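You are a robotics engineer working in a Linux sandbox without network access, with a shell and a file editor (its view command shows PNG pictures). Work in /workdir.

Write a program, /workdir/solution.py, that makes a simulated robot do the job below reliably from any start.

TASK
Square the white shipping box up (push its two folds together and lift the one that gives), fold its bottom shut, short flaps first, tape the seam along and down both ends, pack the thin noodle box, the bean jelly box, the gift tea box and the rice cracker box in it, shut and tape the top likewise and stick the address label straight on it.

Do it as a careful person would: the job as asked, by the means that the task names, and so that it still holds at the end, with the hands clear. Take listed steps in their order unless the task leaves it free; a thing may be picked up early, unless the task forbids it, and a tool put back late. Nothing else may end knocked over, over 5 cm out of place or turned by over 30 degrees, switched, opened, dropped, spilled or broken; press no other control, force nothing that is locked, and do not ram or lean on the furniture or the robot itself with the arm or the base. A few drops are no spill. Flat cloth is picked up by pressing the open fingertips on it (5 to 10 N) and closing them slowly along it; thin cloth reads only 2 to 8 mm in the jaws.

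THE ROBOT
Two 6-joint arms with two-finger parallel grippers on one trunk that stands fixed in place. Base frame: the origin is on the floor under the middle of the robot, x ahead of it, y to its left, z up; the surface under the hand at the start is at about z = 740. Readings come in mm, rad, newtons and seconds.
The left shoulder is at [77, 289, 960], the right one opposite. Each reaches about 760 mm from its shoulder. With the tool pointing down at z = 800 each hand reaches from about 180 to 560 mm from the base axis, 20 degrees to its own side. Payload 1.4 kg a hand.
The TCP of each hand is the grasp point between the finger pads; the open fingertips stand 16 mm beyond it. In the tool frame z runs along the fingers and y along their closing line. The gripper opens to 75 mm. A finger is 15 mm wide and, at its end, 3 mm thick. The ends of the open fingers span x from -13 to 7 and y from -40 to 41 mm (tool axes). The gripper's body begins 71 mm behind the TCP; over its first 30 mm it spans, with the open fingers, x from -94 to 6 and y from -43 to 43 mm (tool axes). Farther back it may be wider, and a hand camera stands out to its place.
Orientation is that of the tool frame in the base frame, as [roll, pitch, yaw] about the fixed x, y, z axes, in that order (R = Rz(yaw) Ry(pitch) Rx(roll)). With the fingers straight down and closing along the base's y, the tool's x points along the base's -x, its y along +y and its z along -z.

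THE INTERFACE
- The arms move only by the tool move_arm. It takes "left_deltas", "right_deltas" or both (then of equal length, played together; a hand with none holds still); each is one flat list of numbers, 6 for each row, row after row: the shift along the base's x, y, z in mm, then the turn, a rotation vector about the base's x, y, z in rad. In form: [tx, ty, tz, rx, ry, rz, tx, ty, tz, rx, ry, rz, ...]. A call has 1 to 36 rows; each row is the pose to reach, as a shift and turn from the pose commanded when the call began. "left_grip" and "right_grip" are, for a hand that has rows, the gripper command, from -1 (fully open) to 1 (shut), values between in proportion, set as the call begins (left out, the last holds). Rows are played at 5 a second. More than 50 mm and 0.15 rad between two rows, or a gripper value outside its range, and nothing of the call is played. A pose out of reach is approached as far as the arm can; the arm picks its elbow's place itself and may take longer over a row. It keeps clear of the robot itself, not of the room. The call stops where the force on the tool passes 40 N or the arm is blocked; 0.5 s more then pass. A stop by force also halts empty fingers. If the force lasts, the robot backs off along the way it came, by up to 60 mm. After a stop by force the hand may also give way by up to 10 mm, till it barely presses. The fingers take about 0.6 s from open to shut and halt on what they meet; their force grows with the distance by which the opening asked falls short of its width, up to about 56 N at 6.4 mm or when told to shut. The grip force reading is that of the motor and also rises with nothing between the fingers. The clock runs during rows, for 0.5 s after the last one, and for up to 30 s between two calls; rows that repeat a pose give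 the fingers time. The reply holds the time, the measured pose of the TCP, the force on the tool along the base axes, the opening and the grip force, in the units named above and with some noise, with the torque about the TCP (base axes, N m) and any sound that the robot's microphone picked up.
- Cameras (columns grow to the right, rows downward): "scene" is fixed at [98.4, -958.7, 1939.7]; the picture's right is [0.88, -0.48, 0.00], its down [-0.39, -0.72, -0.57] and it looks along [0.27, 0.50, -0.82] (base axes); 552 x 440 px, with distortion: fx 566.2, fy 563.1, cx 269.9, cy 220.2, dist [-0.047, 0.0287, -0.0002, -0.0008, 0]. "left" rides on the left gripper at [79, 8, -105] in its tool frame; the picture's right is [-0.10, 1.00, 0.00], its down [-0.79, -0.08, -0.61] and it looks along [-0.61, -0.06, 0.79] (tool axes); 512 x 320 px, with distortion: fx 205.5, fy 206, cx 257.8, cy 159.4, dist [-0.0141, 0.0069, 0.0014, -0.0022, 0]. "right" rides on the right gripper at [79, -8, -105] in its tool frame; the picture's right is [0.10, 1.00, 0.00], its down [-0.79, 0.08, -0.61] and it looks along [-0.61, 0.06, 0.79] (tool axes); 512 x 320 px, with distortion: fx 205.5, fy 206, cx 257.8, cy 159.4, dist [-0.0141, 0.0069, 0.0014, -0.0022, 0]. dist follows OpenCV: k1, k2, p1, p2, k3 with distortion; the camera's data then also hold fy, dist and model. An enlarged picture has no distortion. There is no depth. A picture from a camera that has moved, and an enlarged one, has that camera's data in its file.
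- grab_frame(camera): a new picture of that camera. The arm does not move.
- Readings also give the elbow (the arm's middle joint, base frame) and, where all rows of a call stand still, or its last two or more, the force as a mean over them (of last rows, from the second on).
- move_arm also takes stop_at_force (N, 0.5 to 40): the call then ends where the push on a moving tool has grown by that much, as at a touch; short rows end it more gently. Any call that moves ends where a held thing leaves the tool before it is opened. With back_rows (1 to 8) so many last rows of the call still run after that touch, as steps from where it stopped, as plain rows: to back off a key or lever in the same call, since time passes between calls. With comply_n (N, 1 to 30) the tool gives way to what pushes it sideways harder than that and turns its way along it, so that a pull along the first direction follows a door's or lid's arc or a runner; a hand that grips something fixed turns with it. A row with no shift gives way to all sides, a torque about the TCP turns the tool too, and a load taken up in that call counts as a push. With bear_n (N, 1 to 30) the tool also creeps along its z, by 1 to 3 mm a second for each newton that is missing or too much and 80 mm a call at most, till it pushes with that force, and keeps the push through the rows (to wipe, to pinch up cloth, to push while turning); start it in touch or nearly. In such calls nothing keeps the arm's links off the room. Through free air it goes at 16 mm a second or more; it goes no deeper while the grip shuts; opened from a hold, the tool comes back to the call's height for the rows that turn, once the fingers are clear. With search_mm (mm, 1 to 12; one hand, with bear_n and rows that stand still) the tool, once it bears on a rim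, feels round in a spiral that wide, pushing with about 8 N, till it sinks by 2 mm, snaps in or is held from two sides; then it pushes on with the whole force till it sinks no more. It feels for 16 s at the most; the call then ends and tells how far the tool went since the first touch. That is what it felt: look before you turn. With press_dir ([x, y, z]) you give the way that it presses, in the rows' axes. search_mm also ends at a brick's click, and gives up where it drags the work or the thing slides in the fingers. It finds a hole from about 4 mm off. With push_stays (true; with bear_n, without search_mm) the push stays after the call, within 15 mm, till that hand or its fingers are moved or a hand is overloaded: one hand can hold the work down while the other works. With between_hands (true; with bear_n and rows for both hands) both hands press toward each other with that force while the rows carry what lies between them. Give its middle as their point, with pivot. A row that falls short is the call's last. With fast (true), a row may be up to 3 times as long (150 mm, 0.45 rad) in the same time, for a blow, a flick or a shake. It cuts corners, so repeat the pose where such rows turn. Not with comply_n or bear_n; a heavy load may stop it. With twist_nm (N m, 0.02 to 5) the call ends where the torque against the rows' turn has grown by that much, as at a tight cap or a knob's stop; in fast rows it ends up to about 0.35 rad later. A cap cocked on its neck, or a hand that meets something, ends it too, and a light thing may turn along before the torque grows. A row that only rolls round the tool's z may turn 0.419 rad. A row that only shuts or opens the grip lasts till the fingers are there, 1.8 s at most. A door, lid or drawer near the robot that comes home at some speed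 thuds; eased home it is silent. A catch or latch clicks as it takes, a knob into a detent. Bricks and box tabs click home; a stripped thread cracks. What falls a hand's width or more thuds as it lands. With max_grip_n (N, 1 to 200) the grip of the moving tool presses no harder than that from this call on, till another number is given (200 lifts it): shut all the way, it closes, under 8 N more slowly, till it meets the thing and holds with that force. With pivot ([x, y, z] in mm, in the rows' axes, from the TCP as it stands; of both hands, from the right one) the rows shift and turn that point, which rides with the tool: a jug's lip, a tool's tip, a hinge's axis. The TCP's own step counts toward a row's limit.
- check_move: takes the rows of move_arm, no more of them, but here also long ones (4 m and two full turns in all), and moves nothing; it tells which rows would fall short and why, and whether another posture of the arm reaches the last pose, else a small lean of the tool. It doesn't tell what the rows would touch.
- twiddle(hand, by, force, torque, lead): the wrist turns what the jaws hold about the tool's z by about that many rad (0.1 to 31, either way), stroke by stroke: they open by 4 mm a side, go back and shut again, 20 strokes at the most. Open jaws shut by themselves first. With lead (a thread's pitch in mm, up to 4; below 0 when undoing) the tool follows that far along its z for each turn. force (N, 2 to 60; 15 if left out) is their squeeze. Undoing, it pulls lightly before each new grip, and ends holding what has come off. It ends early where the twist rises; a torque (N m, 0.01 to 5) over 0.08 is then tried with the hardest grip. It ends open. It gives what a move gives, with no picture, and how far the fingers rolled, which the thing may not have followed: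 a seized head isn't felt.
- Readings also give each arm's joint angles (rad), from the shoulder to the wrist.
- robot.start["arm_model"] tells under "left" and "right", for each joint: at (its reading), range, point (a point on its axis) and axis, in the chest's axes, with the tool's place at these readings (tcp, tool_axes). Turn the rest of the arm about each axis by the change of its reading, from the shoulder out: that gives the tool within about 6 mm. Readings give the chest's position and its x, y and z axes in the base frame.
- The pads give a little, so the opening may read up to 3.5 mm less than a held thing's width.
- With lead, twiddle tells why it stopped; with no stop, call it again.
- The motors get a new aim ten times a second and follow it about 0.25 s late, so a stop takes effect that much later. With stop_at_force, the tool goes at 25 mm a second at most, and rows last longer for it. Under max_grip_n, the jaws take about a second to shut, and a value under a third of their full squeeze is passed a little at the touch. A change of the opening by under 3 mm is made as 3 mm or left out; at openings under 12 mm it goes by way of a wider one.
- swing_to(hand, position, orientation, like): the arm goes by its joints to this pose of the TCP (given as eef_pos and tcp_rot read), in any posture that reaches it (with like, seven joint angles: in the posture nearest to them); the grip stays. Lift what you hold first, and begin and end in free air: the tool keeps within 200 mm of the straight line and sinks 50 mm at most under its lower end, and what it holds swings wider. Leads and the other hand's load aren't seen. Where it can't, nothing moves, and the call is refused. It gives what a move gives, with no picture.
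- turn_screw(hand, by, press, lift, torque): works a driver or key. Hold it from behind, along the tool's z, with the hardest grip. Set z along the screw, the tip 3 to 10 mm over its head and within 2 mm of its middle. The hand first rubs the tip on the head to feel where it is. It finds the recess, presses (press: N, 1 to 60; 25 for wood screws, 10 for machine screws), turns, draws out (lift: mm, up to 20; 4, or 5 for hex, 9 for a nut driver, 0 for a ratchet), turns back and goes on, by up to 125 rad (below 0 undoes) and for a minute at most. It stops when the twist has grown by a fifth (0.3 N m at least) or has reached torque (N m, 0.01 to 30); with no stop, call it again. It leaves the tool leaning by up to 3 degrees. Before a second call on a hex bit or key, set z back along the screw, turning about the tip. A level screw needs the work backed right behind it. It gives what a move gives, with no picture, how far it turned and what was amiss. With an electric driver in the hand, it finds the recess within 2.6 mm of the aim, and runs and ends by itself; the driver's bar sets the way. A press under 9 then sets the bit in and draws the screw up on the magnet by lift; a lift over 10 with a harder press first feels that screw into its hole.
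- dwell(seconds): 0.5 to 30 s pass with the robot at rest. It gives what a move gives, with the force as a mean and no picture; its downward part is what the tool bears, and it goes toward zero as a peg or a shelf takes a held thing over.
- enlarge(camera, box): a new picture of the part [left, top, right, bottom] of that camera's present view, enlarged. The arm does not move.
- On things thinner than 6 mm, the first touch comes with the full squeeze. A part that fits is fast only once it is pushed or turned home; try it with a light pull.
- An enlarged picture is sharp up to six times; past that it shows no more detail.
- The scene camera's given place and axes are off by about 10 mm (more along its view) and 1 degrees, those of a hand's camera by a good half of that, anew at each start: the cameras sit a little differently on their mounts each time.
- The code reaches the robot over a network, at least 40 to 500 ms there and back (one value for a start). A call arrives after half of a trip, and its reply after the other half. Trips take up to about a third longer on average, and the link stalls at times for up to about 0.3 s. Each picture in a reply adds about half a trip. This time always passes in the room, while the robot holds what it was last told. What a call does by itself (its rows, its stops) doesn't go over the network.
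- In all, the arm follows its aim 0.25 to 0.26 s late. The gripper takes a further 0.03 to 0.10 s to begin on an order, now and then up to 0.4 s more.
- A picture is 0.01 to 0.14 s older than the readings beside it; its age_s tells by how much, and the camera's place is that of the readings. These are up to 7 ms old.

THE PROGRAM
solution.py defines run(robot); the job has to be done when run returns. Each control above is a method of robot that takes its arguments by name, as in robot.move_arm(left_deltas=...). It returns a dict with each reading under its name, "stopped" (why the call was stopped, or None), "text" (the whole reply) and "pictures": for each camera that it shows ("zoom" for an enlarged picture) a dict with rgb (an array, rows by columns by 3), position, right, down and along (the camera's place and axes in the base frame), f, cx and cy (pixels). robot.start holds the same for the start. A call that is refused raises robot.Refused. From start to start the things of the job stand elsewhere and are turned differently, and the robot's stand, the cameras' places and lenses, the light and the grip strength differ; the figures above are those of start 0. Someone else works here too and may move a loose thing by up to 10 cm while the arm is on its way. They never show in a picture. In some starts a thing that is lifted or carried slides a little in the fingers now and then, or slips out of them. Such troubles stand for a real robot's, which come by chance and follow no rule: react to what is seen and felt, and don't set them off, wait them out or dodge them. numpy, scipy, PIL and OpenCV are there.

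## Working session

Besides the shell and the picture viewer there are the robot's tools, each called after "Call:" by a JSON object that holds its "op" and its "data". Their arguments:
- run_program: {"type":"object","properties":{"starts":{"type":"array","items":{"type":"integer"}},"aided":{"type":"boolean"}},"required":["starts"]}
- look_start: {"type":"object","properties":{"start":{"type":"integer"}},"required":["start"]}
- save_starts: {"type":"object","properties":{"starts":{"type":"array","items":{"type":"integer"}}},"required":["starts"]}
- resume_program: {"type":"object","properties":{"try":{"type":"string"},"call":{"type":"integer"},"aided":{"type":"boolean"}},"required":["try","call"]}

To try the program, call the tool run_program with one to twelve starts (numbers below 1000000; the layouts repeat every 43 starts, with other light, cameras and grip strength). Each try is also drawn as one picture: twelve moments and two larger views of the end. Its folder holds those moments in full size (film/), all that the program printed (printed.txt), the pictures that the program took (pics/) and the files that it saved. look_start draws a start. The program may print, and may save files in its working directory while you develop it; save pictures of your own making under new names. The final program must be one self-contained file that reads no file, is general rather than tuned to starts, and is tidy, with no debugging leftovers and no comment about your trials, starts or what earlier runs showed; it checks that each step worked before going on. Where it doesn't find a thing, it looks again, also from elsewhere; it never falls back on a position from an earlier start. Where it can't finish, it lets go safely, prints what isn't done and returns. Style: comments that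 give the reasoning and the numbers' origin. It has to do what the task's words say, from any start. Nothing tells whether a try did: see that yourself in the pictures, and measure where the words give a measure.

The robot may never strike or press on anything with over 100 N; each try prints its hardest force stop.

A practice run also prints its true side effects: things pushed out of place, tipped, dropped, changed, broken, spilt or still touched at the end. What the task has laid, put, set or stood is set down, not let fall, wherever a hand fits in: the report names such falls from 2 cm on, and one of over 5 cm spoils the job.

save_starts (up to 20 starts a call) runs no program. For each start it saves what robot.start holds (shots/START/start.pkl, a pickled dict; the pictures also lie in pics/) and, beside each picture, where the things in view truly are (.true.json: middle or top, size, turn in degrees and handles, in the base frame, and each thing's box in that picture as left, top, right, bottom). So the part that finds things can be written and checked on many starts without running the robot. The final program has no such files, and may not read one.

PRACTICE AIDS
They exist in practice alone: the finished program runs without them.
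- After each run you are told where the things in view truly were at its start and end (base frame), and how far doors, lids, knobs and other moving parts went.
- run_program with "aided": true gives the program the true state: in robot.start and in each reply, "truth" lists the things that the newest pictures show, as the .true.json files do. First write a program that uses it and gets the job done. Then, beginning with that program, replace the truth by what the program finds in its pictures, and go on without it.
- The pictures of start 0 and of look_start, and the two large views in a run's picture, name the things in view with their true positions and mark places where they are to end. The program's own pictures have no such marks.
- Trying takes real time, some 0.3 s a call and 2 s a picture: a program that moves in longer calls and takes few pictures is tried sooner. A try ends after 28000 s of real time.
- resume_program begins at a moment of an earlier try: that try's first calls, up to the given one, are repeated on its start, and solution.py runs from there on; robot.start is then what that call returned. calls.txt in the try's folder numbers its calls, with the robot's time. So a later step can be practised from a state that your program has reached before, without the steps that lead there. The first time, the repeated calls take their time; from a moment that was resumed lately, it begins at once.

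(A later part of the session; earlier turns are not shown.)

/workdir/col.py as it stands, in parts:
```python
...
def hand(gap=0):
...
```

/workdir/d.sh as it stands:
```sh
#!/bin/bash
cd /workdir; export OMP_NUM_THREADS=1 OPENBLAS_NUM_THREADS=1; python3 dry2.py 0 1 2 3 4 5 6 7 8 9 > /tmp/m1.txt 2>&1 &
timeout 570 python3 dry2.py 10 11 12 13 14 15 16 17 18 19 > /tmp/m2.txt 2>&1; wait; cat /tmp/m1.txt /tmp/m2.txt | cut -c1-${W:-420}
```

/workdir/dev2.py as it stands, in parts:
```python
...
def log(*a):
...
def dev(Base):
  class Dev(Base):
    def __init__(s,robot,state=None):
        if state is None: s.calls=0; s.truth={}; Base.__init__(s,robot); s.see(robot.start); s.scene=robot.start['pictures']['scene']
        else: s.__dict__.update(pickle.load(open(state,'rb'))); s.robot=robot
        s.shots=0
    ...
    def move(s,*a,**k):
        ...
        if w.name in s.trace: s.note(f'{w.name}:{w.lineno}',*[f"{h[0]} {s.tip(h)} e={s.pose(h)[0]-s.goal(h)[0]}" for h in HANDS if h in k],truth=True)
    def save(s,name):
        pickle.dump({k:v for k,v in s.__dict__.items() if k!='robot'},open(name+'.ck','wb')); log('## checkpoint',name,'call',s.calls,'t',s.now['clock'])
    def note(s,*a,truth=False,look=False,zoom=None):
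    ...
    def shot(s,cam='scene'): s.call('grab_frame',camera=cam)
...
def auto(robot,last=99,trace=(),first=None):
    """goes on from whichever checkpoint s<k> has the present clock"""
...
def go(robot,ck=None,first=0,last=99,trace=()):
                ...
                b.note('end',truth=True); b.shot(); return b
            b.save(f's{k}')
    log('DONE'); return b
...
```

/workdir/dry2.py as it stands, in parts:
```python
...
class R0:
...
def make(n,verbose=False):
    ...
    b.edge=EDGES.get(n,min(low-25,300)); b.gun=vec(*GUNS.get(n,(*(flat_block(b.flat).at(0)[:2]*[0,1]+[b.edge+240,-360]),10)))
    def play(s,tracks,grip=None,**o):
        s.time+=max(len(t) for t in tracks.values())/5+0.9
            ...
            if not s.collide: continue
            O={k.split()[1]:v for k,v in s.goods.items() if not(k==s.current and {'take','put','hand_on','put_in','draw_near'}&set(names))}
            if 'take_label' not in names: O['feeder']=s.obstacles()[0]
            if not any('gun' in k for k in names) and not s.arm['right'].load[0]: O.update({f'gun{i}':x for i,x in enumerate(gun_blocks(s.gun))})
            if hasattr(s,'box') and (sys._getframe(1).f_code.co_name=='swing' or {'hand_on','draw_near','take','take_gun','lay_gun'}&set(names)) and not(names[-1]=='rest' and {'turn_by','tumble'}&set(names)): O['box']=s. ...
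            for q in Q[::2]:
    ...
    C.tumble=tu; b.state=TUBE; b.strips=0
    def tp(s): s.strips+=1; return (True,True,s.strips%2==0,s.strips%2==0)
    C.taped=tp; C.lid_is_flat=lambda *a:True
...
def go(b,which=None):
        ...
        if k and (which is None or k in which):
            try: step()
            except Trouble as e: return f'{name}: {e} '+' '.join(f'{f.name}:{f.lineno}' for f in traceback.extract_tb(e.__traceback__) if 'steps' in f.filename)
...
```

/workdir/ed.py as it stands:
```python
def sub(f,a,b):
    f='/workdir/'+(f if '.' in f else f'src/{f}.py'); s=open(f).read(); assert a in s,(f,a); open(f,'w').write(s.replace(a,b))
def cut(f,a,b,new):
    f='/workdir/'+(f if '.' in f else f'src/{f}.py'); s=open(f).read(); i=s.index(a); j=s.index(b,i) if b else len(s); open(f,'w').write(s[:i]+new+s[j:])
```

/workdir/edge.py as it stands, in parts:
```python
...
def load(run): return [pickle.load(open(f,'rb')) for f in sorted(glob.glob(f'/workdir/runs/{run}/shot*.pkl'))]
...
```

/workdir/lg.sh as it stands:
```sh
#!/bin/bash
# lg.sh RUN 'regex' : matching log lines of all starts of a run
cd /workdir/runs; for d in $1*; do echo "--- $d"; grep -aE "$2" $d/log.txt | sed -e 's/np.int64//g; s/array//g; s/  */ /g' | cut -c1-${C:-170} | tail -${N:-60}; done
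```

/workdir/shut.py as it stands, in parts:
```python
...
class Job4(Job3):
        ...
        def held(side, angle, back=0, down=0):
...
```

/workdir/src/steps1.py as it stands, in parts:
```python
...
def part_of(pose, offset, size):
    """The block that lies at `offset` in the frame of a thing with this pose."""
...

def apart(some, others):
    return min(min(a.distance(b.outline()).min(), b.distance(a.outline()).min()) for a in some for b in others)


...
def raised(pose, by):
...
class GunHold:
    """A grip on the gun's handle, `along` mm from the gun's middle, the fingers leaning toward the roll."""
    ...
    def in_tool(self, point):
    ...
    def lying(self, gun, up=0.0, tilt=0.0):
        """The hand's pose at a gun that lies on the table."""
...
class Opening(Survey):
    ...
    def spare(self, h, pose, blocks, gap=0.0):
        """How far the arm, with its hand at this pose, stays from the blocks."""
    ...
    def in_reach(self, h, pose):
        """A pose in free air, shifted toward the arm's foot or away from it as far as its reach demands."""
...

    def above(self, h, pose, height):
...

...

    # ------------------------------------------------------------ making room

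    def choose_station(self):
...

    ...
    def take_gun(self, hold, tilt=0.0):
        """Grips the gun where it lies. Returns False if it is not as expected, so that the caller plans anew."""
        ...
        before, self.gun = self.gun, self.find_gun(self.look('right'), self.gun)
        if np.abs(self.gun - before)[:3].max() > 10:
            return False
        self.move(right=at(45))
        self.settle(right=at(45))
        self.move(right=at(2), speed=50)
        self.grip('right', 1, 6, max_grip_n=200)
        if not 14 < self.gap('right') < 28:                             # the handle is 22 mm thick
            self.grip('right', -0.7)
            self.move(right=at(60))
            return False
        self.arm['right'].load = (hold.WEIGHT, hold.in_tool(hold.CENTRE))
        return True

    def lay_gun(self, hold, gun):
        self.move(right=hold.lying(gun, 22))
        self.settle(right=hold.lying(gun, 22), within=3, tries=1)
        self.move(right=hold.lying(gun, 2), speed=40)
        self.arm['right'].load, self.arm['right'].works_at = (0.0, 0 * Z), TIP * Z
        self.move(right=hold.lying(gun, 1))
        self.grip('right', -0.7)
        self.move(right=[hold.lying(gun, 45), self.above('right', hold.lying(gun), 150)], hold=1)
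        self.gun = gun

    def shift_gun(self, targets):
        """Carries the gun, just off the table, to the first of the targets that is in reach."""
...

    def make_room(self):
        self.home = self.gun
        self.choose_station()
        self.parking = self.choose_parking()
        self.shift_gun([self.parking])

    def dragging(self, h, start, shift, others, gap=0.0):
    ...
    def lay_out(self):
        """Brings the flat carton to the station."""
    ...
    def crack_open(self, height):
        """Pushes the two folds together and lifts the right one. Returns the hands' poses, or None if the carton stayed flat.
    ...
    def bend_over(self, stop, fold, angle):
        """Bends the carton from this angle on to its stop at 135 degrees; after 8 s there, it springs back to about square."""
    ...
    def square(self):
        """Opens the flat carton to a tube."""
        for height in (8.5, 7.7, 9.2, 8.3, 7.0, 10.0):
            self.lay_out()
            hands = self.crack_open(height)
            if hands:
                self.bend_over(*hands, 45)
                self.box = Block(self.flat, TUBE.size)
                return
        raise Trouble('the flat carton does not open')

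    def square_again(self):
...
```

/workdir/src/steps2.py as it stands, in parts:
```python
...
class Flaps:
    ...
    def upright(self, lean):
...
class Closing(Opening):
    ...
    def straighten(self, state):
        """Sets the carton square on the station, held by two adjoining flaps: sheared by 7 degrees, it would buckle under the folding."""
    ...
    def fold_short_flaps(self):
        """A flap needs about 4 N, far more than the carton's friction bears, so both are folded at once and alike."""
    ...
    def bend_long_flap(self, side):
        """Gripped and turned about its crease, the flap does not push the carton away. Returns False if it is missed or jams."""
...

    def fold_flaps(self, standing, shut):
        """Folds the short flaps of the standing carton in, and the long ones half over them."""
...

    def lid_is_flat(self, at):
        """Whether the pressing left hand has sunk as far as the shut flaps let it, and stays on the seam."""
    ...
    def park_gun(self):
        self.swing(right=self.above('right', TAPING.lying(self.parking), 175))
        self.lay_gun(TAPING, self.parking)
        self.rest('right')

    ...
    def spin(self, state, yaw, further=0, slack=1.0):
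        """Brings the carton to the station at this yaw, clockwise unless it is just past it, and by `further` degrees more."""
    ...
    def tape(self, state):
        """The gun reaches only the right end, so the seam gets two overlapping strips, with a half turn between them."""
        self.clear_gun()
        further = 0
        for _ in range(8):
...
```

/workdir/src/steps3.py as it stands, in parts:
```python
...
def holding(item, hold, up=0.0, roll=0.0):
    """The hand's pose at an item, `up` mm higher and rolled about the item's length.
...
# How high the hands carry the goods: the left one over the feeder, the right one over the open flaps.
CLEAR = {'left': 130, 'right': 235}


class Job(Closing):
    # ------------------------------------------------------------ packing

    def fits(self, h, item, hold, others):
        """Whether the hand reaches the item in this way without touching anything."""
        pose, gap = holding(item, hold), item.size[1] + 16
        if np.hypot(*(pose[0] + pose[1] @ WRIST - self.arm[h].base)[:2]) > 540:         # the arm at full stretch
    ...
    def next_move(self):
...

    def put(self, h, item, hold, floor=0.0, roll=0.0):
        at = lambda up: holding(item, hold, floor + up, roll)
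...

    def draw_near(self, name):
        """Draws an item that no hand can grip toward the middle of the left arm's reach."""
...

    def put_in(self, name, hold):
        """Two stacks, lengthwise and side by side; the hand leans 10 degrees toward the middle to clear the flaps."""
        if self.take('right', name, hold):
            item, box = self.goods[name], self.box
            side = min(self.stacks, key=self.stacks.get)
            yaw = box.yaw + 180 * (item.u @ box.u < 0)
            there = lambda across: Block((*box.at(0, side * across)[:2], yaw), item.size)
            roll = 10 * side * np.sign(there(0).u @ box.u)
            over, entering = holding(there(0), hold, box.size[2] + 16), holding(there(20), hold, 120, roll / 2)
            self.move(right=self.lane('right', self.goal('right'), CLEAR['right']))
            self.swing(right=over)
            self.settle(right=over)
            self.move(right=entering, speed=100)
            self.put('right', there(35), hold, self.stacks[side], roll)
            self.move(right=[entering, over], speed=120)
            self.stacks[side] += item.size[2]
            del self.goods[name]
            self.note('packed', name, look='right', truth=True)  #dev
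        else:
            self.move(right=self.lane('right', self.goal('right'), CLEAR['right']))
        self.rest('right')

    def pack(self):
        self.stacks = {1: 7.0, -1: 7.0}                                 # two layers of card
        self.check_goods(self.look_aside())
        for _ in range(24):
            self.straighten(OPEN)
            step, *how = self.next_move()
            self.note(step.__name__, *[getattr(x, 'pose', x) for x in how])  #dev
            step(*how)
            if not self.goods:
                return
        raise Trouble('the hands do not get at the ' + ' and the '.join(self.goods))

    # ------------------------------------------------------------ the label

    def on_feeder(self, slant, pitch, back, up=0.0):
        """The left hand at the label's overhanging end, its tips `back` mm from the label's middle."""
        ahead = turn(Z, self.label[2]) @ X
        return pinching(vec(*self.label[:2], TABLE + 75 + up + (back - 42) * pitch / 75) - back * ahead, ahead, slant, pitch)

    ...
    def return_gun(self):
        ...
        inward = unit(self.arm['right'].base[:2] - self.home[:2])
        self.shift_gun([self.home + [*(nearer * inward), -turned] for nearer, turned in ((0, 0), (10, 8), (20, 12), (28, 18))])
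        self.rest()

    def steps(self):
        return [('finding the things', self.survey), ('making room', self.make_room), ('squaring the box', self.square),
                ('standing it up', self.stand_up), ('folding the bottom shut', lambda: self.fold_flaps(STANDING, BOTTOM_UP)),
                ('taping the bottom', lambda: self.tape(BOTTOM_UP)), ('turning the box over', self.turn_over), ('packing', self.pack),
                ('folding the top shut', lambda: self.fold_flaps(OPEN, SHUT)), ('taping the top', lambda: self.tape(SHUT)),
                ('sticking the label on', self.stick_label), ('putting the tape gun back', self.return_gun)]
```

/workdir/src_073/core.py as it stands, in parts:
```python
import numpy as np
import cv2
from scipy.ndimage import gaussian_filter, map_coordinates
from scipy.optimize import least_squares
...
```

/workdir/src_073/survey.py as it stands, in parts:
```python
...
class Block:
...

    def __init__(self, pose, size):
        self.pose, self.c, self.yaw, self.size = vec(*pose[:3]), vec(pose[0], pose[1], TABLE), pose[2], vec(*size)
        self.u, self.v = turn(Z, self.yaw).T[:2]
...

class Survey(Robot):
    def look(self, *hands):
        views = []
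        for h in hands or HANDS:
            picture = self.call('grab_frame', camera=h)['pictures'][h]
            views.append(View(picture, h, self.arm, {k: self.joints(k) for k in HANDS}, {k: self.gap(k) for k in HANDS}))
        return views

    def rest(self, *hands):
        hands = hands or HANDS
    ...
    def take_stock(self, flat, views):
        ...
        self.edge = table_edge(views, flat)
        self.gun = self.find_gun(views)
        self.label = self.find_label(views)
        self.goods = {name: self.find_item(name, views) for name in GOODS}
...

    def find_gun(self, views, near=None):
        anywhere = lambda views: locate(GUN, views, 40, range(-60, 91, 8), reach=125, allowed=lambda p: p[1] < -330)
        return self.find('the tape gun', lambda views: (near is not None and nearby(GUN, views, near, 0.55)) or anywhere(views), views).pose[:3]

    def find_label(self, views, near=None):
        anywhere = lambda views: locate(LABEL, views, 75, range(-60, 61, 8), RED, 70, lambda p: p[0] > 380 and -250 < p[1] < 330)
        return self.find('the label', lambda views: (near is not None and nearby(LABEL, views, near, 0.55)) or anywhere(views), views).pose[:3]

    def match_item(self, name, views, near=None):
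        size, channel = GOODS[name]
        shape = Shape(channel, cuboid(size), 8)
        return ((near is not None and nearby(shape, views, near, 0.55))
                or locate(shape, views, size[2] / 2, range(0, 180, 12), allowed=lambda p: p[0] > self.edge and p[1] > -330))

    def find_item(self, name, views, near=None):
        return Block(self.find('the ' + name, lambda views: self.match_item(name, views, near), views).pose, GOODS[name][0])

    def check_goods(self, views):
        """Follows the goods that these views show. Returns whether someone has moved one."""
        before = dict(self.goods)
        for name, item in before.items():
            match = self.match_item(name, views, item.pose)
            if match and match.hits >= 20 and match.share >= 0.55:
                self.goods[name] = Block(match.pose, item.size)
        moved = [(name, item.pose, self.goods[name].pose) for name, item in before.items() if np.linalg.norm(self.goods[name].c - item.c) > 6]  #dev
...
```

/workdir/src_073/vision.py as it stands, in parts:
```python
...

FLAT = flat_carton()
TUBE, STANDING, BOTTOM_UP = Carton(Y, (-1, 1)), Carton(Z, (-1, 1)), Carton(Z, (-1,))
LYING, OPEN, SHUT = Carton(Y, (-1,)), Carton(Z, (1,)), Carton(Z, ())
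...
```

View /workdir/v/a.png

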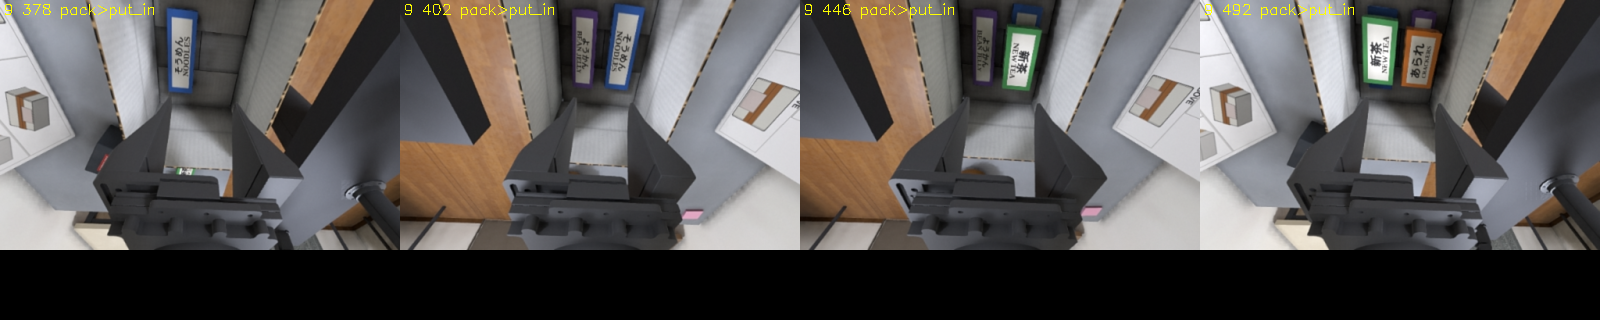

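```bash
cd /workdir && python3 - <<'E'
from ed import *
# ---- vision: items with a size and floor, mirrored gun
sub('vision','''FLAT = flat_carton()
''','''class Item(Shape):
    """One of the goods, upright or on its side, lying `floor` mm over the table."""

    def __init__(self, name, on_side=False, floor=0.0):
        (length, width, height), channel = GOODS[name]
        self.size, self.floor = (length, height, width) if on_side else (length, width, height), floor
        super().__init__(channel, cuboid(self.size, floor * Z), 8)


FLAT = flat_carton()
''')
# ---- survey
sub('survey','''    def __init__(self, pose, size):
        self.pose, self.c, self.yaw, self.size = vec(*pose[:3]), vec(pose[0], pose[1], TABLE), pose[2], vec(*size)''','''    def __init__(self, pose, size, floor=0.0):
        self.pose, self.c, self.yaw, self.size = vec(*pose[:3]), vec(pose[0], pose[1], TABLE + floor), pose[2], vec(*size)''')
sub('survey','''class Survey(Robot):
''','''class Survey(Robot):
    def __init__(self, robot):
        super().__init__(robot)
        self.box = None
        self.held = {}                  # for a hand that carries something: its name, and how to put it back
        self.lost = None                # what has slipped out of a hand and is still to be found
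        self.fallen = set()             # what has slipped out at any time, and so may lie otherwise than at the start

''')
sub('survey','''        self.gun = self.find_gun(views)
''','''        self.gun = self.home = self.find_gun(views)
''')
sub('steps1','''        self.home = self.gun
''','')
cut('survey','    def find_gun(','    def find_label(','''    def find_gun(self, views, near=None):
        yaws, left = (range(0, 360, 8), self.station[1] + 150) if 'gun' in self.fallen else (range(-60, 91, 8), -330)
        anywhere = lambda views: locate(GUN, views, 40, yaws, reach=125, allowed=lambda p: p[1] < left)
        return self.find('the tape gun', lambda views: (near is not None and nearby(GUN, views, near, 0.55)) or anywhere(views), views).pose[:3]

''')
cut('survey','    def match_item(','    def check_goods(','''    def match_item(self, name, views, near=None):
        shapes = [Item(name, on_side) for on_side in {False, name in self.fallen}]
        outside = lambda p: p[0] > self.edge and p[1] > -330 and (not self.box or self.box.distance(vec(p[0], p[1], TABLE)) > 0)
        matches = [] if near is None else [nearby(shape, views, near, 0.55) for shape in shapes]
        if not any(matches):
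            matches = [locate(shape, views, shape.size[2] / 2, range(0, 180, 12), allowed=outside) for shape in shapes]
        return max(filter(None, matches), key=lambda match: match.score, default=None)

    def find_item(self, name, views, near=None):
        match = self.find('the ' + name, lambda views: self.match_item(name, views, near), views)
        return Block(match.pose, match.shape.size)

''')
sub('survey','self.goods[name] = Block(match.pose, item.size)','self.goods[name] = Block(match.pose, match.shape.size)')
# ---- gun
sub('steps1','''        self.arm['right'].load = (hold.WEIGHT, hold.in_tool(hold.CENTRE))
        return True
''','''        self.arm['right'].load = (hold.WEIGHT, hold.in_tool(hold.CENTRE))
        self.held['right'] = 'gun', lambda: self.bring_gun(hold, self.gun)
        return True

    def bring_gun(self, hold, gun):
        self.swing(right=self.above('right', hold.lying(gun), 175))
        self.lay_gun(hold, gun)
''')
sub('steps1','''        self.arm['right'].load, self.arm['right'].works_at = (0.0, 0 * Z), TIP * Z
        self.move(right=hold.lying(gun, 1))
        self.grip('right', -0.7)
        self.move(right=[hold.lying(gun, 45), self.above('right', hold.lying(gun), 150)], hold=1)
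        self.gun = gun
''','''        self.arm['right'].load, self.arm['right'].works_at = (0.0, 0 * Z), TIP * Z
        self.move(right=hold.lying(gun, 1))
        self.gun = gun
        del self.held['right']
        self.grip('right', -0.7)
        self.move(right=[hold.lying(gun, 45), self.above('right', hold.lying(gun), 150)], hold=1)
''')
cut('steps1','    def shift_gun(self','    def make_room(','''    def gun_route(self, targets):
        """The first of the targets to which one grip brings the gun, or else a place where it lies turned part of the way; and that grip."""
        short = wrap(targets[0][2] - self.gun[2])
        stages = [np.r_[(self.home + self.parking)[:2] / 2, self.gun[2] + np.sign(short) * by] for by in (100, 70, 40) if by < abs(short)]
        best = -np.inf, None
        for group in (targets, stages):
            for tilt, target, camera, lean in product((0, -6, -12, -18, 6, 12, 18), group, (-1, 1), (0, 15, 30, 43, -15)):
                hold = GunHold(-72, lean, camera)
                way = [hold.lying(self.gun, 0, tilt), hold.lying(self.gun, 45, tilt), hold.lying(halfway(self.gun, target), 24), hold.lying(target, 45), hold.lying(target)]
                room = self.room('right', way)
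                if room > best[0] and self.box:
                    room = min(room, self.spare('right', way[0], [self.box], 64) / 50)
                if room >= 0.1:
                    return target, hold, tilt
                best = max(best, (room, (target, hold, tilt)), key=lambda option: option[0])
        return best[1]

    def shift_gun(self, targets):
        """Carries the gun, just off the table, to the first of the targets that is in reach."""
        at = lambda target: np.linalg.norm(self.gun[:2] - target[:2]) < 15 and abs(wrap(self.gun[2] - target[2])) < 6
        if self.lost == 'gun':
            self.gun, self.lost = self.find_gun(self.look_aside()), None
        if at(targets[0]):
            return
        for _ in range(6):
            target, hold, tilt = self.gun_route(targets)
            self.note('shift gun', self.gun, target, hold.axes[:, 2], hold.axes[0, 0], tilt)  #dev
            if self.take_gun(hold, tilt):
                self.move(right=hold.lying(self.gun, 24, tilt), speed=60)
                self.move(right=hold.lying(halfway(self.gun, target), 24))
                self.lay_gun(hold, target)
                self.gun = self.find_gun(self.look('right'), target)
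                self.note('gun lies', self.gun, truth=True)  #dev
                if at(target) and any(target is final for final in targets):
                    return self.rest('right')
        raise Trouble('the tape gun does not go where it should')

''')
sub('steps1','''def apart(some''','''def halfway(gun, target):
    """The gun is turned late on its way, so that its nose first gets clear of what it lay beside."""
    return np.r_[(gun[:2] + target[:2]) / 2, gun[2] + wrap(target[2] - gun[2]) / 5]


def apart(some''')
sub('core','import numpy as np\nimport cv2\n','from itertools import product\n\nimport cv2\nimport numpy as np\n')
sub('steps1',"        if np.abs(self.gun - before)[:3].max() > 10:","        if np.abs(wrap(self.gun - before)).max() > 10:")
sub('steps2','''        self.swing(right=self.above('right', TAPING.lying(self.parking), 175))
        self.lay_gun(TAPING, self.parking)
''','''        self.bring_gun(TAPING, self.parking)
''')
sub('steps2',"        self.clear_gun()\n","        self.shift_gun([self.parking])\n")
sub('steps3',"""(28, 18))])
        self.rest()
""","""(28, 18))])
""")
# ---- recovery
sub('steps1','''    # ------------------------------------------------------------ making room
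''','''    def back_off(self, h):
        """From wherever it is, the hand lets go, draws back along its fingers and rises over the things near it."""
        if np.abs(self.joints(h) - np.radians(WATCH[h])).max() < 0.2:
            return
        p, R = self.pose(h)
        self.move(**{h: (p, R)}, hold=3, grip={h: max(-1, 1 - (self.gap(h) + 12) / 37.5)}, max_grip_n=200)
        back = self.in_reach(h, (p - 45 * R[:, 2], R))
        height = self.box.size[2] + 55 if self.box and self.box.distance(p) < 120 else 0
        self.move(**{h: [back, self.above(h, back, max(back[0][2] - TABLE, height, 150))]}, speed=60)

    def recover(self):
        """After trouble: what a hand still carries is put back, and both hands come to rest."""
        for h in HANDS:
            if h in self.held and self.gap(h) < 10:                     # the gun's handle and the goods are over 20 mm thick
                self.lost = self.held.pop(h)[0]
                self.fallen.add(self.lost)
                self.arm[h].load, self.arm[h].works_at = (0.0, 0 * Z), TIP * Z
            if h in self.held:
                self.move(**{h: self.in_reach(h, raised(self.pose(h), 50))}, speed=60)
                self.held[h][1]()
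            self.back_off(h)
        self.rest()

    # ------------------------------------------------------------ making room
''')
sub('steps1','''        for height in (8.5, 7.7, 9.2, 8.3, 7.0, 10.0):
            self.lay_out()
            hands = self.crack_open(height)
            if hands:
                self.bend_over(*hands, 45)
                self.box = Block(self.flat, TUBE.size)
                return
        raise''','''        for height in (8.5, 7.7, 9.2, 8.3, 7.0, 10.0):
            if self.box:
                return
            self.lay_out()
            hands = self.crack_open(height)
            if hands:
                self.box = Block(self.flat, TUBE.size)
                return self.bend_over(*hands, 45)
        raise''')
# ---- folding is taken up where it was left
cut('steps2','    def fold_flaps(self','    def lid_is_flat','''    def square_up(self, state):
        self.straighten(state)
        self.upright = [-1, 1]                                          # the long flaps that are still to be bent

    def fold_flaps(self, shut):
        """Folds the short flaps of the standing carton in, and the long ones half over them."""
        for _ in range(5):
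            if self.box.size[2] > shut.size[2]:
                self.box = Block(self.box.pose, shut.size)
            else:
                self.spin(shut, -90)
            if -1 in self.upright:
                self.fold_short_flaps()
            while self.upright and self.bend_long_flap(self.upright[0]):
                self.upright.pop(0)
            self.rest()
            if not self.upright:
                return
        raise Trouble('the long flaps do not fold over the short ones')

''')
# ---- packing
sub('steps3','''class Job(Closing):
''','''class Job(Closing):
    def __init__(self, robot):
        super().__init__(robot)
        self.stacks = {1: FLOOR, -1: FLOOR}                             # how high the carton is filled on its far and near side

''')
sub('steps3',"""CLEAR = {'left': 130, 'right': 235}
""","""CLEAR = {'left': 130, 'right': 235}
FLOOR = 7.0                         # two layers of card
""")
sub('steps3','''            return False
        self.move(**{h: at(55)}, speed=70)
        return True
''','''            return False
        self.held[h] = name, lambda: self.bring(h, self.goods[name], hold)
        self.move(**{h: at(55)}, speed=70)
        return True

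    def bring(self, h, item, hold):
        self.move(**{h: self.lane(h, self.goal(h), max(CLEAR[h], self.goal(h)[0][2] - TABLE))})
        lane = self.lane(h, holding(item, hold, 60), CLEAR[h])
        self.swing(**{h: lane[-1]})
        self.move(**{h: lane[-2::-1]})
        self.put(h, item, hold)
''')
cut('steps3','    def put(self','    def draw_near','''    def put(self, h, item, hold, roll=0.0):
        at = lambda up: holding(item, hold, up, roll)
        self.move(**{h: at(25)}, speed=100)
        self.settle(**{h: at(25)})
        self.move(**{h: at(1)}, speed=40)
        if self.gap(h) < item.size[1] - 8:
            raise Trouble('the ' + self.held[h][0] + ' is no longer in the hand')
        self.goods[self.held.pop(h)[0]] = item
        self.grip(h, 1 - (item.size[1] + 9) / 37.5, max_grip_n=200)
        self.move(**{h: at(45)}, speed=70)

    def hand_on(self, name, hold, spot):
        """The left hand, which does not reach the carton, sets the item down for the right one."""
        if self.take('left', name, hold):
            self.bring('left', spot, hold)
        self.move(left=self.above('left', self.goal('left'), 150))
        self.rest('left')

''')
cut('steps3','    def put_in(self','    # ------------------------------------------------------------ the label','''    def put_in(self, name, hold):
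        """Two stacks, lengthwise and side by side; the hand leans 10 degrees toward the middle to clear the flaps."""
        if self.take('right', name, hold):
            item, box = self.goods[name], self.box
            side, way = min(self.stacks, key=self.stacks.get), np.sign(item.u @ box.u)
            there = lambda across, floor: Block((*box.at(-way * hold[0] * hold[3], side * across)[:2], box.yaw + 90 * (1 - way)), item.size, floor)
            over, entering = holding(there(0, box.size[2] + 16), hold), holding(there(20, 120), hold, 0, 5 * side * way)
            self.move(right=self.lane('right', self.goal('right'), CLEAR['right']))
            self.swing(right=over)
            self.settle(right=over)
            self.move(right=entering, speed=100)
            self.put('right', there(35, self.stacks[side]), hold, 10 * side * way)
            self.stacks[side] += self.goods.pop(name).size[2]
            self.move(right=[entering, over], speed=120)
            self.note('packed', name, look='right', truth=True)  #dev
        else:
            self.move(right=self.lane('right', self.goal('right'), CLEAR['right']))
        self.rest('right')

    def find_fallen(self, name):
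        """Finds an item that has slipped out of a hand. In the carton it is put on its stack, or else the stacks go on from it."""
        box = self.box
        self.swing(right=by_tip(box.at(-25, 0, 50), tool(-Z, -box.u)), hold=2, grip={'right': -1})
        views = self.look('right')
        self.rest('right')
        inside = np.array([box.at(along, across, 35 - box.size[2]) for along in range(-100, 101, 5) for across in range(-70, 71, 5)])
        self.note('colour inside', (views[0].sample(GOODS[name][1], inside) > 0.2).mean(), truth=True)  #dev
        if (views[0].sample(GOODS[name][1], inside) > 0.2).mean() < 0.015:
            self.goods[name], self.lost = self.find_item(name, self.look_aside()), None
            return
        shapes = [Item(name, on_side, floor) for on_side in (False, True) for floor in {FLOOR, *self.stacks.values()}]
        match = max((best_match(shape, views, search(shape, views, grid(box.pose, 78, 6), range(0, 180, 8), 4)) for shape in shapes),
                    key=lambda match: match.score)
        item = self.goods[name] = Block(match.pose, match.shape.size, match.shape.floor)
        self.lost = None
        walls = [part_of(box.pose, offset, (*size, box.size[2])) for s in (-1, 1) for offset, size in (((s * 120, 0), (7, 177)), ((0, s * 85), (247, 7)))]
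        tilt = -np.clip((item.c - box.c) @ item.v / 3.5, -14, 14)
        holds = [(way, 0, -tilt, way * np.clip((box.c - item.c) @ item.u, -24, 24)) for way in (1, -1)]
        hold = match.share > 0.5 and next((hold for hold in holds if self.fits('right', item, hold, walls)), None)
        self.note('fallen inside', item.pose, item.size, item.c[2], match.share, hold)  #dev
        if hold:
            return self.put_in(name, hold)
        for side in self.stacks:
            if apart([item], [part_of(box.pose, (0, side * 35), (100, 44, 200))]) < 0:
                self.stacks[side] = max(self.stacks[side], item.at(0)[2] - TABLE)
        del self.goods[name]

    def pack(self):
        if not self.lost:
            self.check_goods(self.look_aside())
        for _ in range(24):
            self.straighten(OPEN)
            if self.lost:
                self.find_fallen(self.lost)
            elif self.goods:
                step, *how = self.next_move()
                self.note(step.__name__, *[getattr(x, 'pose', x) for x in how])  #dev
                step(*how)
            if not self.goods:
                return
        raise Trouble('the hands do not get at the ' + ' and the '.join(self.goods))

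''')
cut('steps3','    def steps(self):',None,'''    def steps(self):
        """Each step starts from what it sees, so that it can be taken up again after trouble."""
        return [('finding the things', self.survey),
                ('making room', self.make_room),
                ('squaring the box', self.square),
                ('standing it up', self.stand_up),
                ('setting it straight', lambda: self.square_up(STANDING)),
                ('folding the bottom shut', lambda: self.fold_flaps(BOTTOM_UP)),
                ('taping the bottom', lambda: self.tape(BOTTOM_UP)),
                ('turning the box over', self.turn_over),
                ('packing', self.pack),
                ('setting it straight again', lambda: self.square_up(OPEN)),
                ('folding the top shut', lambda: self.fold_flaps(SHUT)),
                ('taping the top', lambda: self.tape(SHUT)),
                ('sticking the label on', self.stick_label),
                ('putting the tape gun back', self.return_gun)]

    def attempt(self, name, step):
        """Tries a step up to four times. Returns whether it is done; either way the hands end empty and clear."""
        for _ in range(4):
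            try:
                step()
                return True
            except Trouble as trouble:
                print(f'Trouble with {name}: {trouble}')
                self.failed(trouble)  #dev
            for _ in range(3):
                try:
                    self.recover()
                    break
                except Trouble as trouble:
                    print(f'Trouble with letting go: {trouble}')
                    self.failed(trouble)  #dev
        return False


def run(robot):
    job = Job(robot)
    steps = job.steps()
    while steps and job.attempt(*steps[0]):
        steps.pop(0)
    if steps:
        print('Not done: ' + ', '.join(name for name, _ in steps) + '.')
''')
cut('dev2.py',"            try: step()","            b.save(f's{k}')","""            try: ok=b.attempt(name,step)
            except Exception as e: b.failed(e); ok=False
            if not ok: log('GAVE UP'); return b
""")
sub('dev2.py',"    def save(s,name):","""    def failed(s,e):
        log('FAILED',repr(e)[:260],' '.join(f'{f.name}:{f.lineno}' for f in traceback.extract_tb(e.__traceback__) if '/src/' in f.filename))
        s.note('end',truth=True); s.shot(); s.fails=getattr(s,'fails',0)+1
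        if s.fails>s.patience: raise SystemError('enough')
    patience=6
    def save(s,name):""")
sub('dev2.py',"            except Exception as e: b.failed(e); ok=False","""            except Exception as e: log('CRASH',repr(e)[:200],' '.join(f'{f.name}:{f.lineno}' for f in traceback.extract_tb(e.__traceback__) if '/src/' in f.filename)); ok=False""")
sub('dev2.py',"        else: s.__dict__.update(pickle.load(open(state,'rb'))); s.robot=robot","        else:\n            s.__dict__.update(box=None,held={},lost=None,fallen=set(),stacks={1:7.,-1:7.}); s.__dict__.update(pickle.load(open(state,'rb'))); s.robot=robot")
sub('dry2.py',"    def tp(s): s.strips+=1; return (True,True,s.strips%2==0,s.strips%2==0)","    def tp(s): s.strips+=1; return [(0,0,0,0),(1,1,0,0),(0,0,1,1),(1,1,1,1)][(s.strips-1)%4]")
sub('dry2.py',"    def play(s,tracks","    b.home=b.gun\n    def play(s,tracks")
sub('dry2.py',"if hasattr(s,'box') and","if s.box and")
sub('dry2.py',"{'take','put','hand_on','put_in','draw_near'}","{'take','put','hand_on','put_in','draw_near','bring'}")
E
W=400 ./d.sh
```

```text
0 ok 1141 [ 400. -255.  -90.] [ 270.4 -714.5    0. ] 2hn pn pj pt hc pc   (9s)
1 ok 1199 [ 400. -235.  -90.] [ 312.6 -690.     6. ] 2hn pn hj pj ht pt hc pc   (9s)
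2 ok 1185 [ 400. -235.  -90.] [ 312.6 -689.9    6. ] 2hn pn hj pj ht pt hc pc   (9s)
3 ok 1159 [ 400. -235.  -90.] [ 312.5 -690.1    6. ] 2hn pn pj ht pt hc pc   (8s)
4 ok 1162 [ 406. -265.  -90.] [ 332.1 -730.5    6. ] 2hn pn hj pj ht pt pc  crack_open:340 l j3 0.0 (9s)
5 ok 1203 [ 400. -255.  -90.] [ 297.8 -716.5    3. ] 2pj ht pt hc pc dn 1hn pn   (9s)
6 ok 1195 [ 400. -235.  -90.] [ 312.4 -689.9    6. ] 2hn pn hj pj ht pt hc pc   (9s)
7 ok 1147 [ 400. -275.  -90.] [ 303.5 -730.2    3. ] 2pj hn pn ht pt pc  crack_open:340 l j3 0.0 (10s)
8 ok 1143 [ 400. -275.  -90.] [ 248.3 -724.7   -3. ] 2hn pn pj pt hc pc   (9s)
9 ok 1171 [ 400. -265.  -90.] [ 297.7 -716.3    3. ] 2hn pn pj ht pt hc pc   (9s)
10 ok 1166 [ 400. -245.  -90.] [ 291.5 -702.6    3. ] 2hn pn pj ht pt hc pc   (9s)
11 ok 1170 [ 400. -265.  -90.] [ 270.4 -714.2    0. ] 2hn pn pj ht pt hc pc   (9s)
12 ok 1158 [ 400. -235.  -90.] [ 312.5 -690.     6. ] 2hn pn pj ht pt hc pc   (8s)
13 ok 1168 [ 400. -255.  -90.] [ 270.4 -714.2    0. ] 2hn pn hj pj pt hc pc   (9s)
14 ok 1162 [ 415. -265.  -90.] [ 332.2 -730.4    6. ] 2hn pn pj ht pt hc pc   (9s)
15 ok 1195 [ 400. -235.  -90.] [ 312.5 -690.2    6. ] 2hn pn hj pj ht pt hc pc   (9s)
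16 ok 1201 [ 415. -235.  -90.] [ 319.  -703.7    6. ] 2hn pn hj pj ht pt hc pc   (9s)
17 ok 1161 [ 400. -235.  -90.] [ 312.5 -690.     6. ] 2pj hn pn ht pt hc pc   (9s)
18 ok 1195 [ 400. -235.  -90.] [ 312.5 -690.     6. ] 2hn pn hj pj ht pt hc pc   (9s)
19 ok 1221 [ 400. -235.  -90.] [ 312.6 -690.1    6. ] 2hn pn ht pt hc pc dj 1hj pj   (9s)
```

```bash
cd /workdir
cat > solution.py <<'E'
import sys; sys.path.insert(0,'/workdir')
from dev2 import *
def run(robot): auto(robot,13,('turn_by',),6)
E
```

```text
(no output)
```

Call:
{"op": "resume_program", "data": {"try": "073_start3", "call": 212, "aided": true}}

```text
start 3: the program ran to its end; ended at 1888 s after 758 calls; force stops 0; side effects: none; picture: runs/074_start3/film.png
truly, at the start (base frame, mm): thin noodle box middle [514.0, 259.0, 754.0], turned -147.0 degrees; white shipping box inside top [319.0, -133.0, 828.0], turned -87.0 degrees; bean jelly box middle [308.0, 61.0, 755.0], turned 8.0 degrees; gift tea box middle [341.0, 178.0, 760.0], turned 3.0 degrees; rice cracker box middle [289.0, 296.0, 760.0], turned -120.0 degrees; address label middle [529.0, 90.0, 815.0], turned -110.0 degrees; white shipping box left bottom flap middle [271.0, -100.0, 749.0], turned to 0.0 degrees (shut 90.0, open 0.0); white shipping box left wall middle [361.0, -95.0, 749.0], turned to 2.0 degrees (shut 90.0, open 0.0); white shipping box front bottom flap middle [269.0, -136.0, 742.0], turned to 0.0 degrees (shut 90.0, open 0.0); white shipping box left top flap middle [451.0, -90.0, 749.0], turned to 0.0 degrees (shut 90.0, open 0.0); white shipping box front top flap middle [457.0, -124.0, 742.0], turned to 0.0 degrees (shut 90.0, open 0.0); white shipping box back wall middle [373.0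, -300.0, 752.0], turned to 178.0 degrees (shut 90.0, open 0.0); white shipping box back bottom flap middle [280.0, -305.0, 752.0], turned to 0.0 degrees (shut 90.0, open 0.0); white shipping box right bottom flap middle [286.0, -340.0, 745.0], turned to -0.0 degrees (shut 90.0, open 0.0); white shipping box back top flap middle [467.0, -294.0, 752.0], turned to 0.0 degrees (shut 90.0, open 0.0); white shipping box right wall middle [375.0, -335.0, 745.0], turned to 2.0 degrees (shut 90.0, open 0.0)
truly, at the end (base frame, mm): white shipping box middle [405.0, -320.0, 792.0], turned -175.0 degrees; address label middle [395.0, -187.0, 845.0], turned -84.0 degrees; blue tape gun middle [475.0, -496.0, 769.0], turned 30.0 degrees; white shipping box front top flap middle [401.0, -277.0, 843.0], turned to 89.9 degrees (shut 90.0, open 0.0); white shipping box right top flap middle [319.0, -240.0, 839.0], turned to 89.7 degrees (shut 90.0, open 0.0); white shipping box left top flap middle [475.0, -226.0, 839.0], turned to 89.7 degrees (shut 90.0, open 0.0); white shipping box right wall middle [276.0, -244.0, 792.0], turned to 89.8 degrees (shut 90.0, open 0.0); white shipping box front bottom flap middle [401.0, -277.0, 742.0], turned to 90.0 degrees (shut 90.0, open 0.0); white shipping box back top flap middle [393.0, -190.0, 843.0], turned to 90.0 degrees (shut 90.0, open 0.0); white shipping box left wall middle [518.0, -222.0, 792.0], turned to 89.8 degrees (shut 90.0, open 0.0)
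truly, parts that move: white shipping box left bottom flap turns from 90 (shut) to 0 (open) degrees: 0 at the start, 0 to 104.3 on the way, 89.7 at the end; white shipping box left wall turns from 90 (shut) to 0 (open) degrees: 2 at the start, 2 to 135 on the way, 89.8 at the end; white shipping box front bottom flap turns from 90 (shut) to 0 (open) degrees: 0 at the start, -1 to 90.3 on the way, 90 at the end; white shipping box left top flap turns from 90 (shut) to 0 (open) degrees: 0 at the start, 0 to 101.6 on the way, 89.7 at the end; white shipping box front top flap turns from 90 (shut) to 0 (open) degrees: 0 at the start, -0.8 to 90.3 on the way, 89.9 at the end; white shipping box back wall turns from 90 (shut) to 0 (open) degrees: 178 at the start, 45 to 178 on the way, 90.2 at the end; white shipping box back bottom flap turns from 90 (shut) to 0 (open) degrees: 0 at the start, 0 to 90.3 on the way, 90 at the end; white shipping box right bottom flap turns from 90 (shut) to 0 (open) degrees: -0 at the start, -0.1 to 102.9 on the way, 89.7 at the end
Trouble with sticking the label on: the carton does not turn as it should
Trouble with sticking the label on: the carton does not turn as it should
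Trouble with sticking the label on: the carton does not turn as it should
```

```bash
cd /workdir && C=200 N=90 ./lg.sh 074 '==|FAILED|CRASH|GAVE|DONE|strip|find the carton|true box|band|label|heard: (thud|cl)|pressed|gun lies|true gun' | grep -v checkpoint | cut -c1-200; grep -a checkpoint runs/074_start3/log.txt | tr '\n' ';' | sed 's/## checkpoint//g'
```

```text
--- 074_start3
[416 747s] find the carton (([ 398.6, -231.8, -92.6, 0. ]), 156, 292, 49)
[435 773s] find the carton (([ 398.5, -232. , -92.7, 0. ]), 170, 292, 65)
[462 810s] find the carton (([ 398.6, -232.7, -92.8, 0. ]), 163, 292, 61)
[484 842s] find the carton (([ 398.9, -232.2, -92.7, 0. ]), 166, 292, 63)
== 9 setting it straight again
[511 879s] find the carton (([ 398.8, -232. , -92.6, 0. ]), 151, 292, 50)
== 10 folding the top shut
== 11 taping the top
[543 938s] find the carton (([ 398.9, -233.9, -92.6, 0. ]), 139, 256, 47)
[545 938s] strip False False False False
[552 961s] pressed -4.86 -6.01
 true gun ([394, -532, 921], 87, 90) expected [ 383.2 -530.9 920.7] gap 21.8
[584 1037s] find the carton (([ 398.8, -233. , -92.7, 0. ]), 175, 256, 82)
[586 1037s] strip True True False False
[590 1037s] find the carton (([ 398.8, -233.2, 87.4, 0. ]), 175, 256, 83)
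[597 1057s] find the carton (([ 409.2, -242.2, 56.1, 0. ]), 165, 256, 79)
[605 1077s] find the carton (([ 380.1, -229.3, -26.1, 0. ]), 128, 211, 57)
[612 1094s] find the carton (([ 397.5, -235.8, -33. , 0. ]), 138, 222, 61)
[619 1111s] find the carton (([ 385.1, -235.3, -83.1, 0. ]), 151, 256, 66)
[626 1128s] find the carton (([ 386.3, -234.4, -82.9, 0. ]), 151, 256, 68)
[633 1144s] find the carton (([ 386. , -234.2, -83. , 0. ]), 165, 256, 78)
[640 1160s] find the carton (([ 387.4, -233. , -83.5, 0. ]), 156, 256, 73)
[642 1160s] strip False False True True
 true gun ([430, -530, 919], 96, 90) expected [ 419.8 -528.7 920.1] gap 21.8
[675 1244s] find the carton (([ 386.9, -231.7, -83.7, 0. ]), 146, 256, 60)
[682 1261s] find the carton (([ 388.2, -231.6, -83.6, 0. ]), 129, 256, 43)
[689 1277s] find the carton (([ 388.8, -231.6, -84.6, 0. ]), 152, 256, 66)
[696 1294s] find the carton (([ 390.2, -231.4, -84.9, 0. ]), 159, 256, 71)
[698 1294s] strip True True True True
== 12 sticking the label on
[702 1294s] find the carton (([ 390.3, -231.5, 95.2, 0. ]), 159, 256, 73)
[709 1314s] find the carton (([ 410.3, -243.7, 56.4, 0. ]), 137, 214, 63)
[716 1331s] find the carton (([ 389.2, -237.2, 11.9, 0. ]), 151, 222, 79)
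[723 1348s] find the carton (([ 388.8, -236.6, 11.2, 0. ]), 148, 222, 78)
[730 1365s] find the carton (([ 388.8, -236.2, 11.2, 0. ]), 151, 222, 78)
[737 1382s] find the carton (([ 388.7, -236. , 11. , 0. ]), 147, 222, 76)
[744 1398s] find the carton (([ 388.3, -235.3, 10.8, 0. ]), 147, 222, 76)
[751 1415s] find the carton (([ 388.3, -235.2, 10.5, 0. ]), 146, 222, 76)
FAILED Trouble('the carton does not turn as it should') attempt:303 stick_label:251 spin:258
[761 1434s] find the carton (([ 388.2, -234.7, 10.1, 0. ]), 146, 222, 74)
[768 1451s] find the carton (([ 388.5, -235. , 9.9, 0. ]), 148, 222, 75)
[775 1467s] find the carton (([ 388.4, -234.4, 9.7, 0. ]), 152, 222, 81)
[782 1484s] find the carton (([ 388.3, -234.9, 9.3, 0. ]), 150, 222, 78)
[789 1501s] find the carton (([ 388.2, -234.6, 9.3, 0. ]), 148, 222, 76)
[796 1518s] find the carton (([ 388.3, -234.5, 9.2, 0. ]), 152, 222, 79)
[803 1534s] find the carton (([ 388. , -234.2, 8.8, 0. ]), 150, 222, 79)
[810 1551s] find the carton (([ 388.3, -233.7, 8.6, 0. ]), 152, 222, 77)
FAILED Trouble('the carton does not turn as it should') attempt:303 stick_label:251 spin:258
[820 1570s] find the carton (([ 388.1, -233.9, 8.2, 0. ]), 148, 222, 78)
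[827 1586s] find the carton (([ 388.6, -233.7, 8.1, 0. ]), 148, 222, 76)
[834 1603s] find the carton (([ 388.4, -233.3, 8.1, 0. ]), 148, 222, 77)
[841 1620s] find the carton (([ 388.4, -232.9, 7.8, 0. ]), 146, 222, 76)
[848 1637s] find the carton (([ 389.1, -233.3, 7.8, 0. ]), 147, 222, 76)
[855 1653s] find the carton (([ 388.9, -233.3, 7.6, 0. ]), 151, 222, 78)
 true box [ 397. -233.5 792. ] -173.2
[862 1670s] find the carton (([ 388.9, -233.3, 7.1, 0. ]), 149, 222, 77)
 true box [ 397. -233.5 792. ] -173.6
[869 1687s] find the carton (([ 389. , -233. , 6.6, 0. ]), 151, 222, 79)
FAILED Trouble('the carton does not turn as it should') attempt:303 stick_label:251 spin:258
 true box [ 397. -233. 792.] -173.9
[879 1706s] find the carton (([ 389.1, -232.9, 6.7, 0. ]), 150, 222, 78)
[886 1723s] find the carton (([ 389.2, -233.1, 6.5, 0. ]), 143, 222, 73)
 true box [ 397. -233. 792.] -173.9
[893 1740s] find the carton (([ 389.4, -232.5, 6.4, 0. ]), 149, 222, 76)
 true box [ 397.5 -233.5 792. ] -174.6
[900 1756s] find the carton (([ 389.4, -233.3, 5.7, 0. ]), 145, 222, 73)
 true box [ 397.5 -233. 792. ] -174.8
[907 1773s] find the carton (([ 389.3, -233.1, 5.8, 0. ]), 153, 222, 80)
 true box [ 397.5 -233.5 792. ] -174.6
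[914 1790s] find the carton (([ 389.5, -233.6, 5.7, 0. ]), 154, 222, 80)
 true box [ 397.5 -233.5 792. ] -174.6
[921 1807s] find the carton (([ 389.6, -233.2, 5.5, 0. ]), 150, 222, 77)
[923 1812s] find the label (([520.8, 86.4, -20.2, 0. ]), 29, 36, 18)
[923 1812s] label [520.8 86.4 -20.2] (-25, 24) 0.71
[932 1827s] label off
 true label ([471, 112, 866], -109, 37)
[935 1830s] label held
[938 1836s] label laid
[949 1863s] find the carton (([ 388.9, -232.7, 5.6, 0. ]), 152, 222, 78)
[951 1863s] find the label on the carton (([ 386. , -186.3, 6.9, 0. ]), 68, 72, 45)
[951 1863s] band [ 386. -186.3 6.9] [ 388.9 -232.7 5.6]
 true label ([395, -187, 845], -84, 0)
== 13 putting the tape gun back
[968 1885s] gun lies [ 465. -494.8 30.3]
 true gun ([475, -496, 769], 30, 0) expected gap 64.2
DONE
 strip189_218 call 218 t 415.7; strip189_246 call 246 t 476.0; strip189_282 call 282 t 560.3; s6 call 282 t 560.3; s7 call 319 t 612.2; s8 call 508 t 879.4; s9 call 511 t 879.4; s10 call 540 t 938.3; strip105_546 call 546 t 938.3; strip105_587 call 587 t 1036.7; strip105_643 call 643 t 1160.5; strip105_699 call 699 t 1293.6; s11 call 699 t 1293.6; s12 call 952 t 1862.7; s13 call 970 t 1887.6;
```

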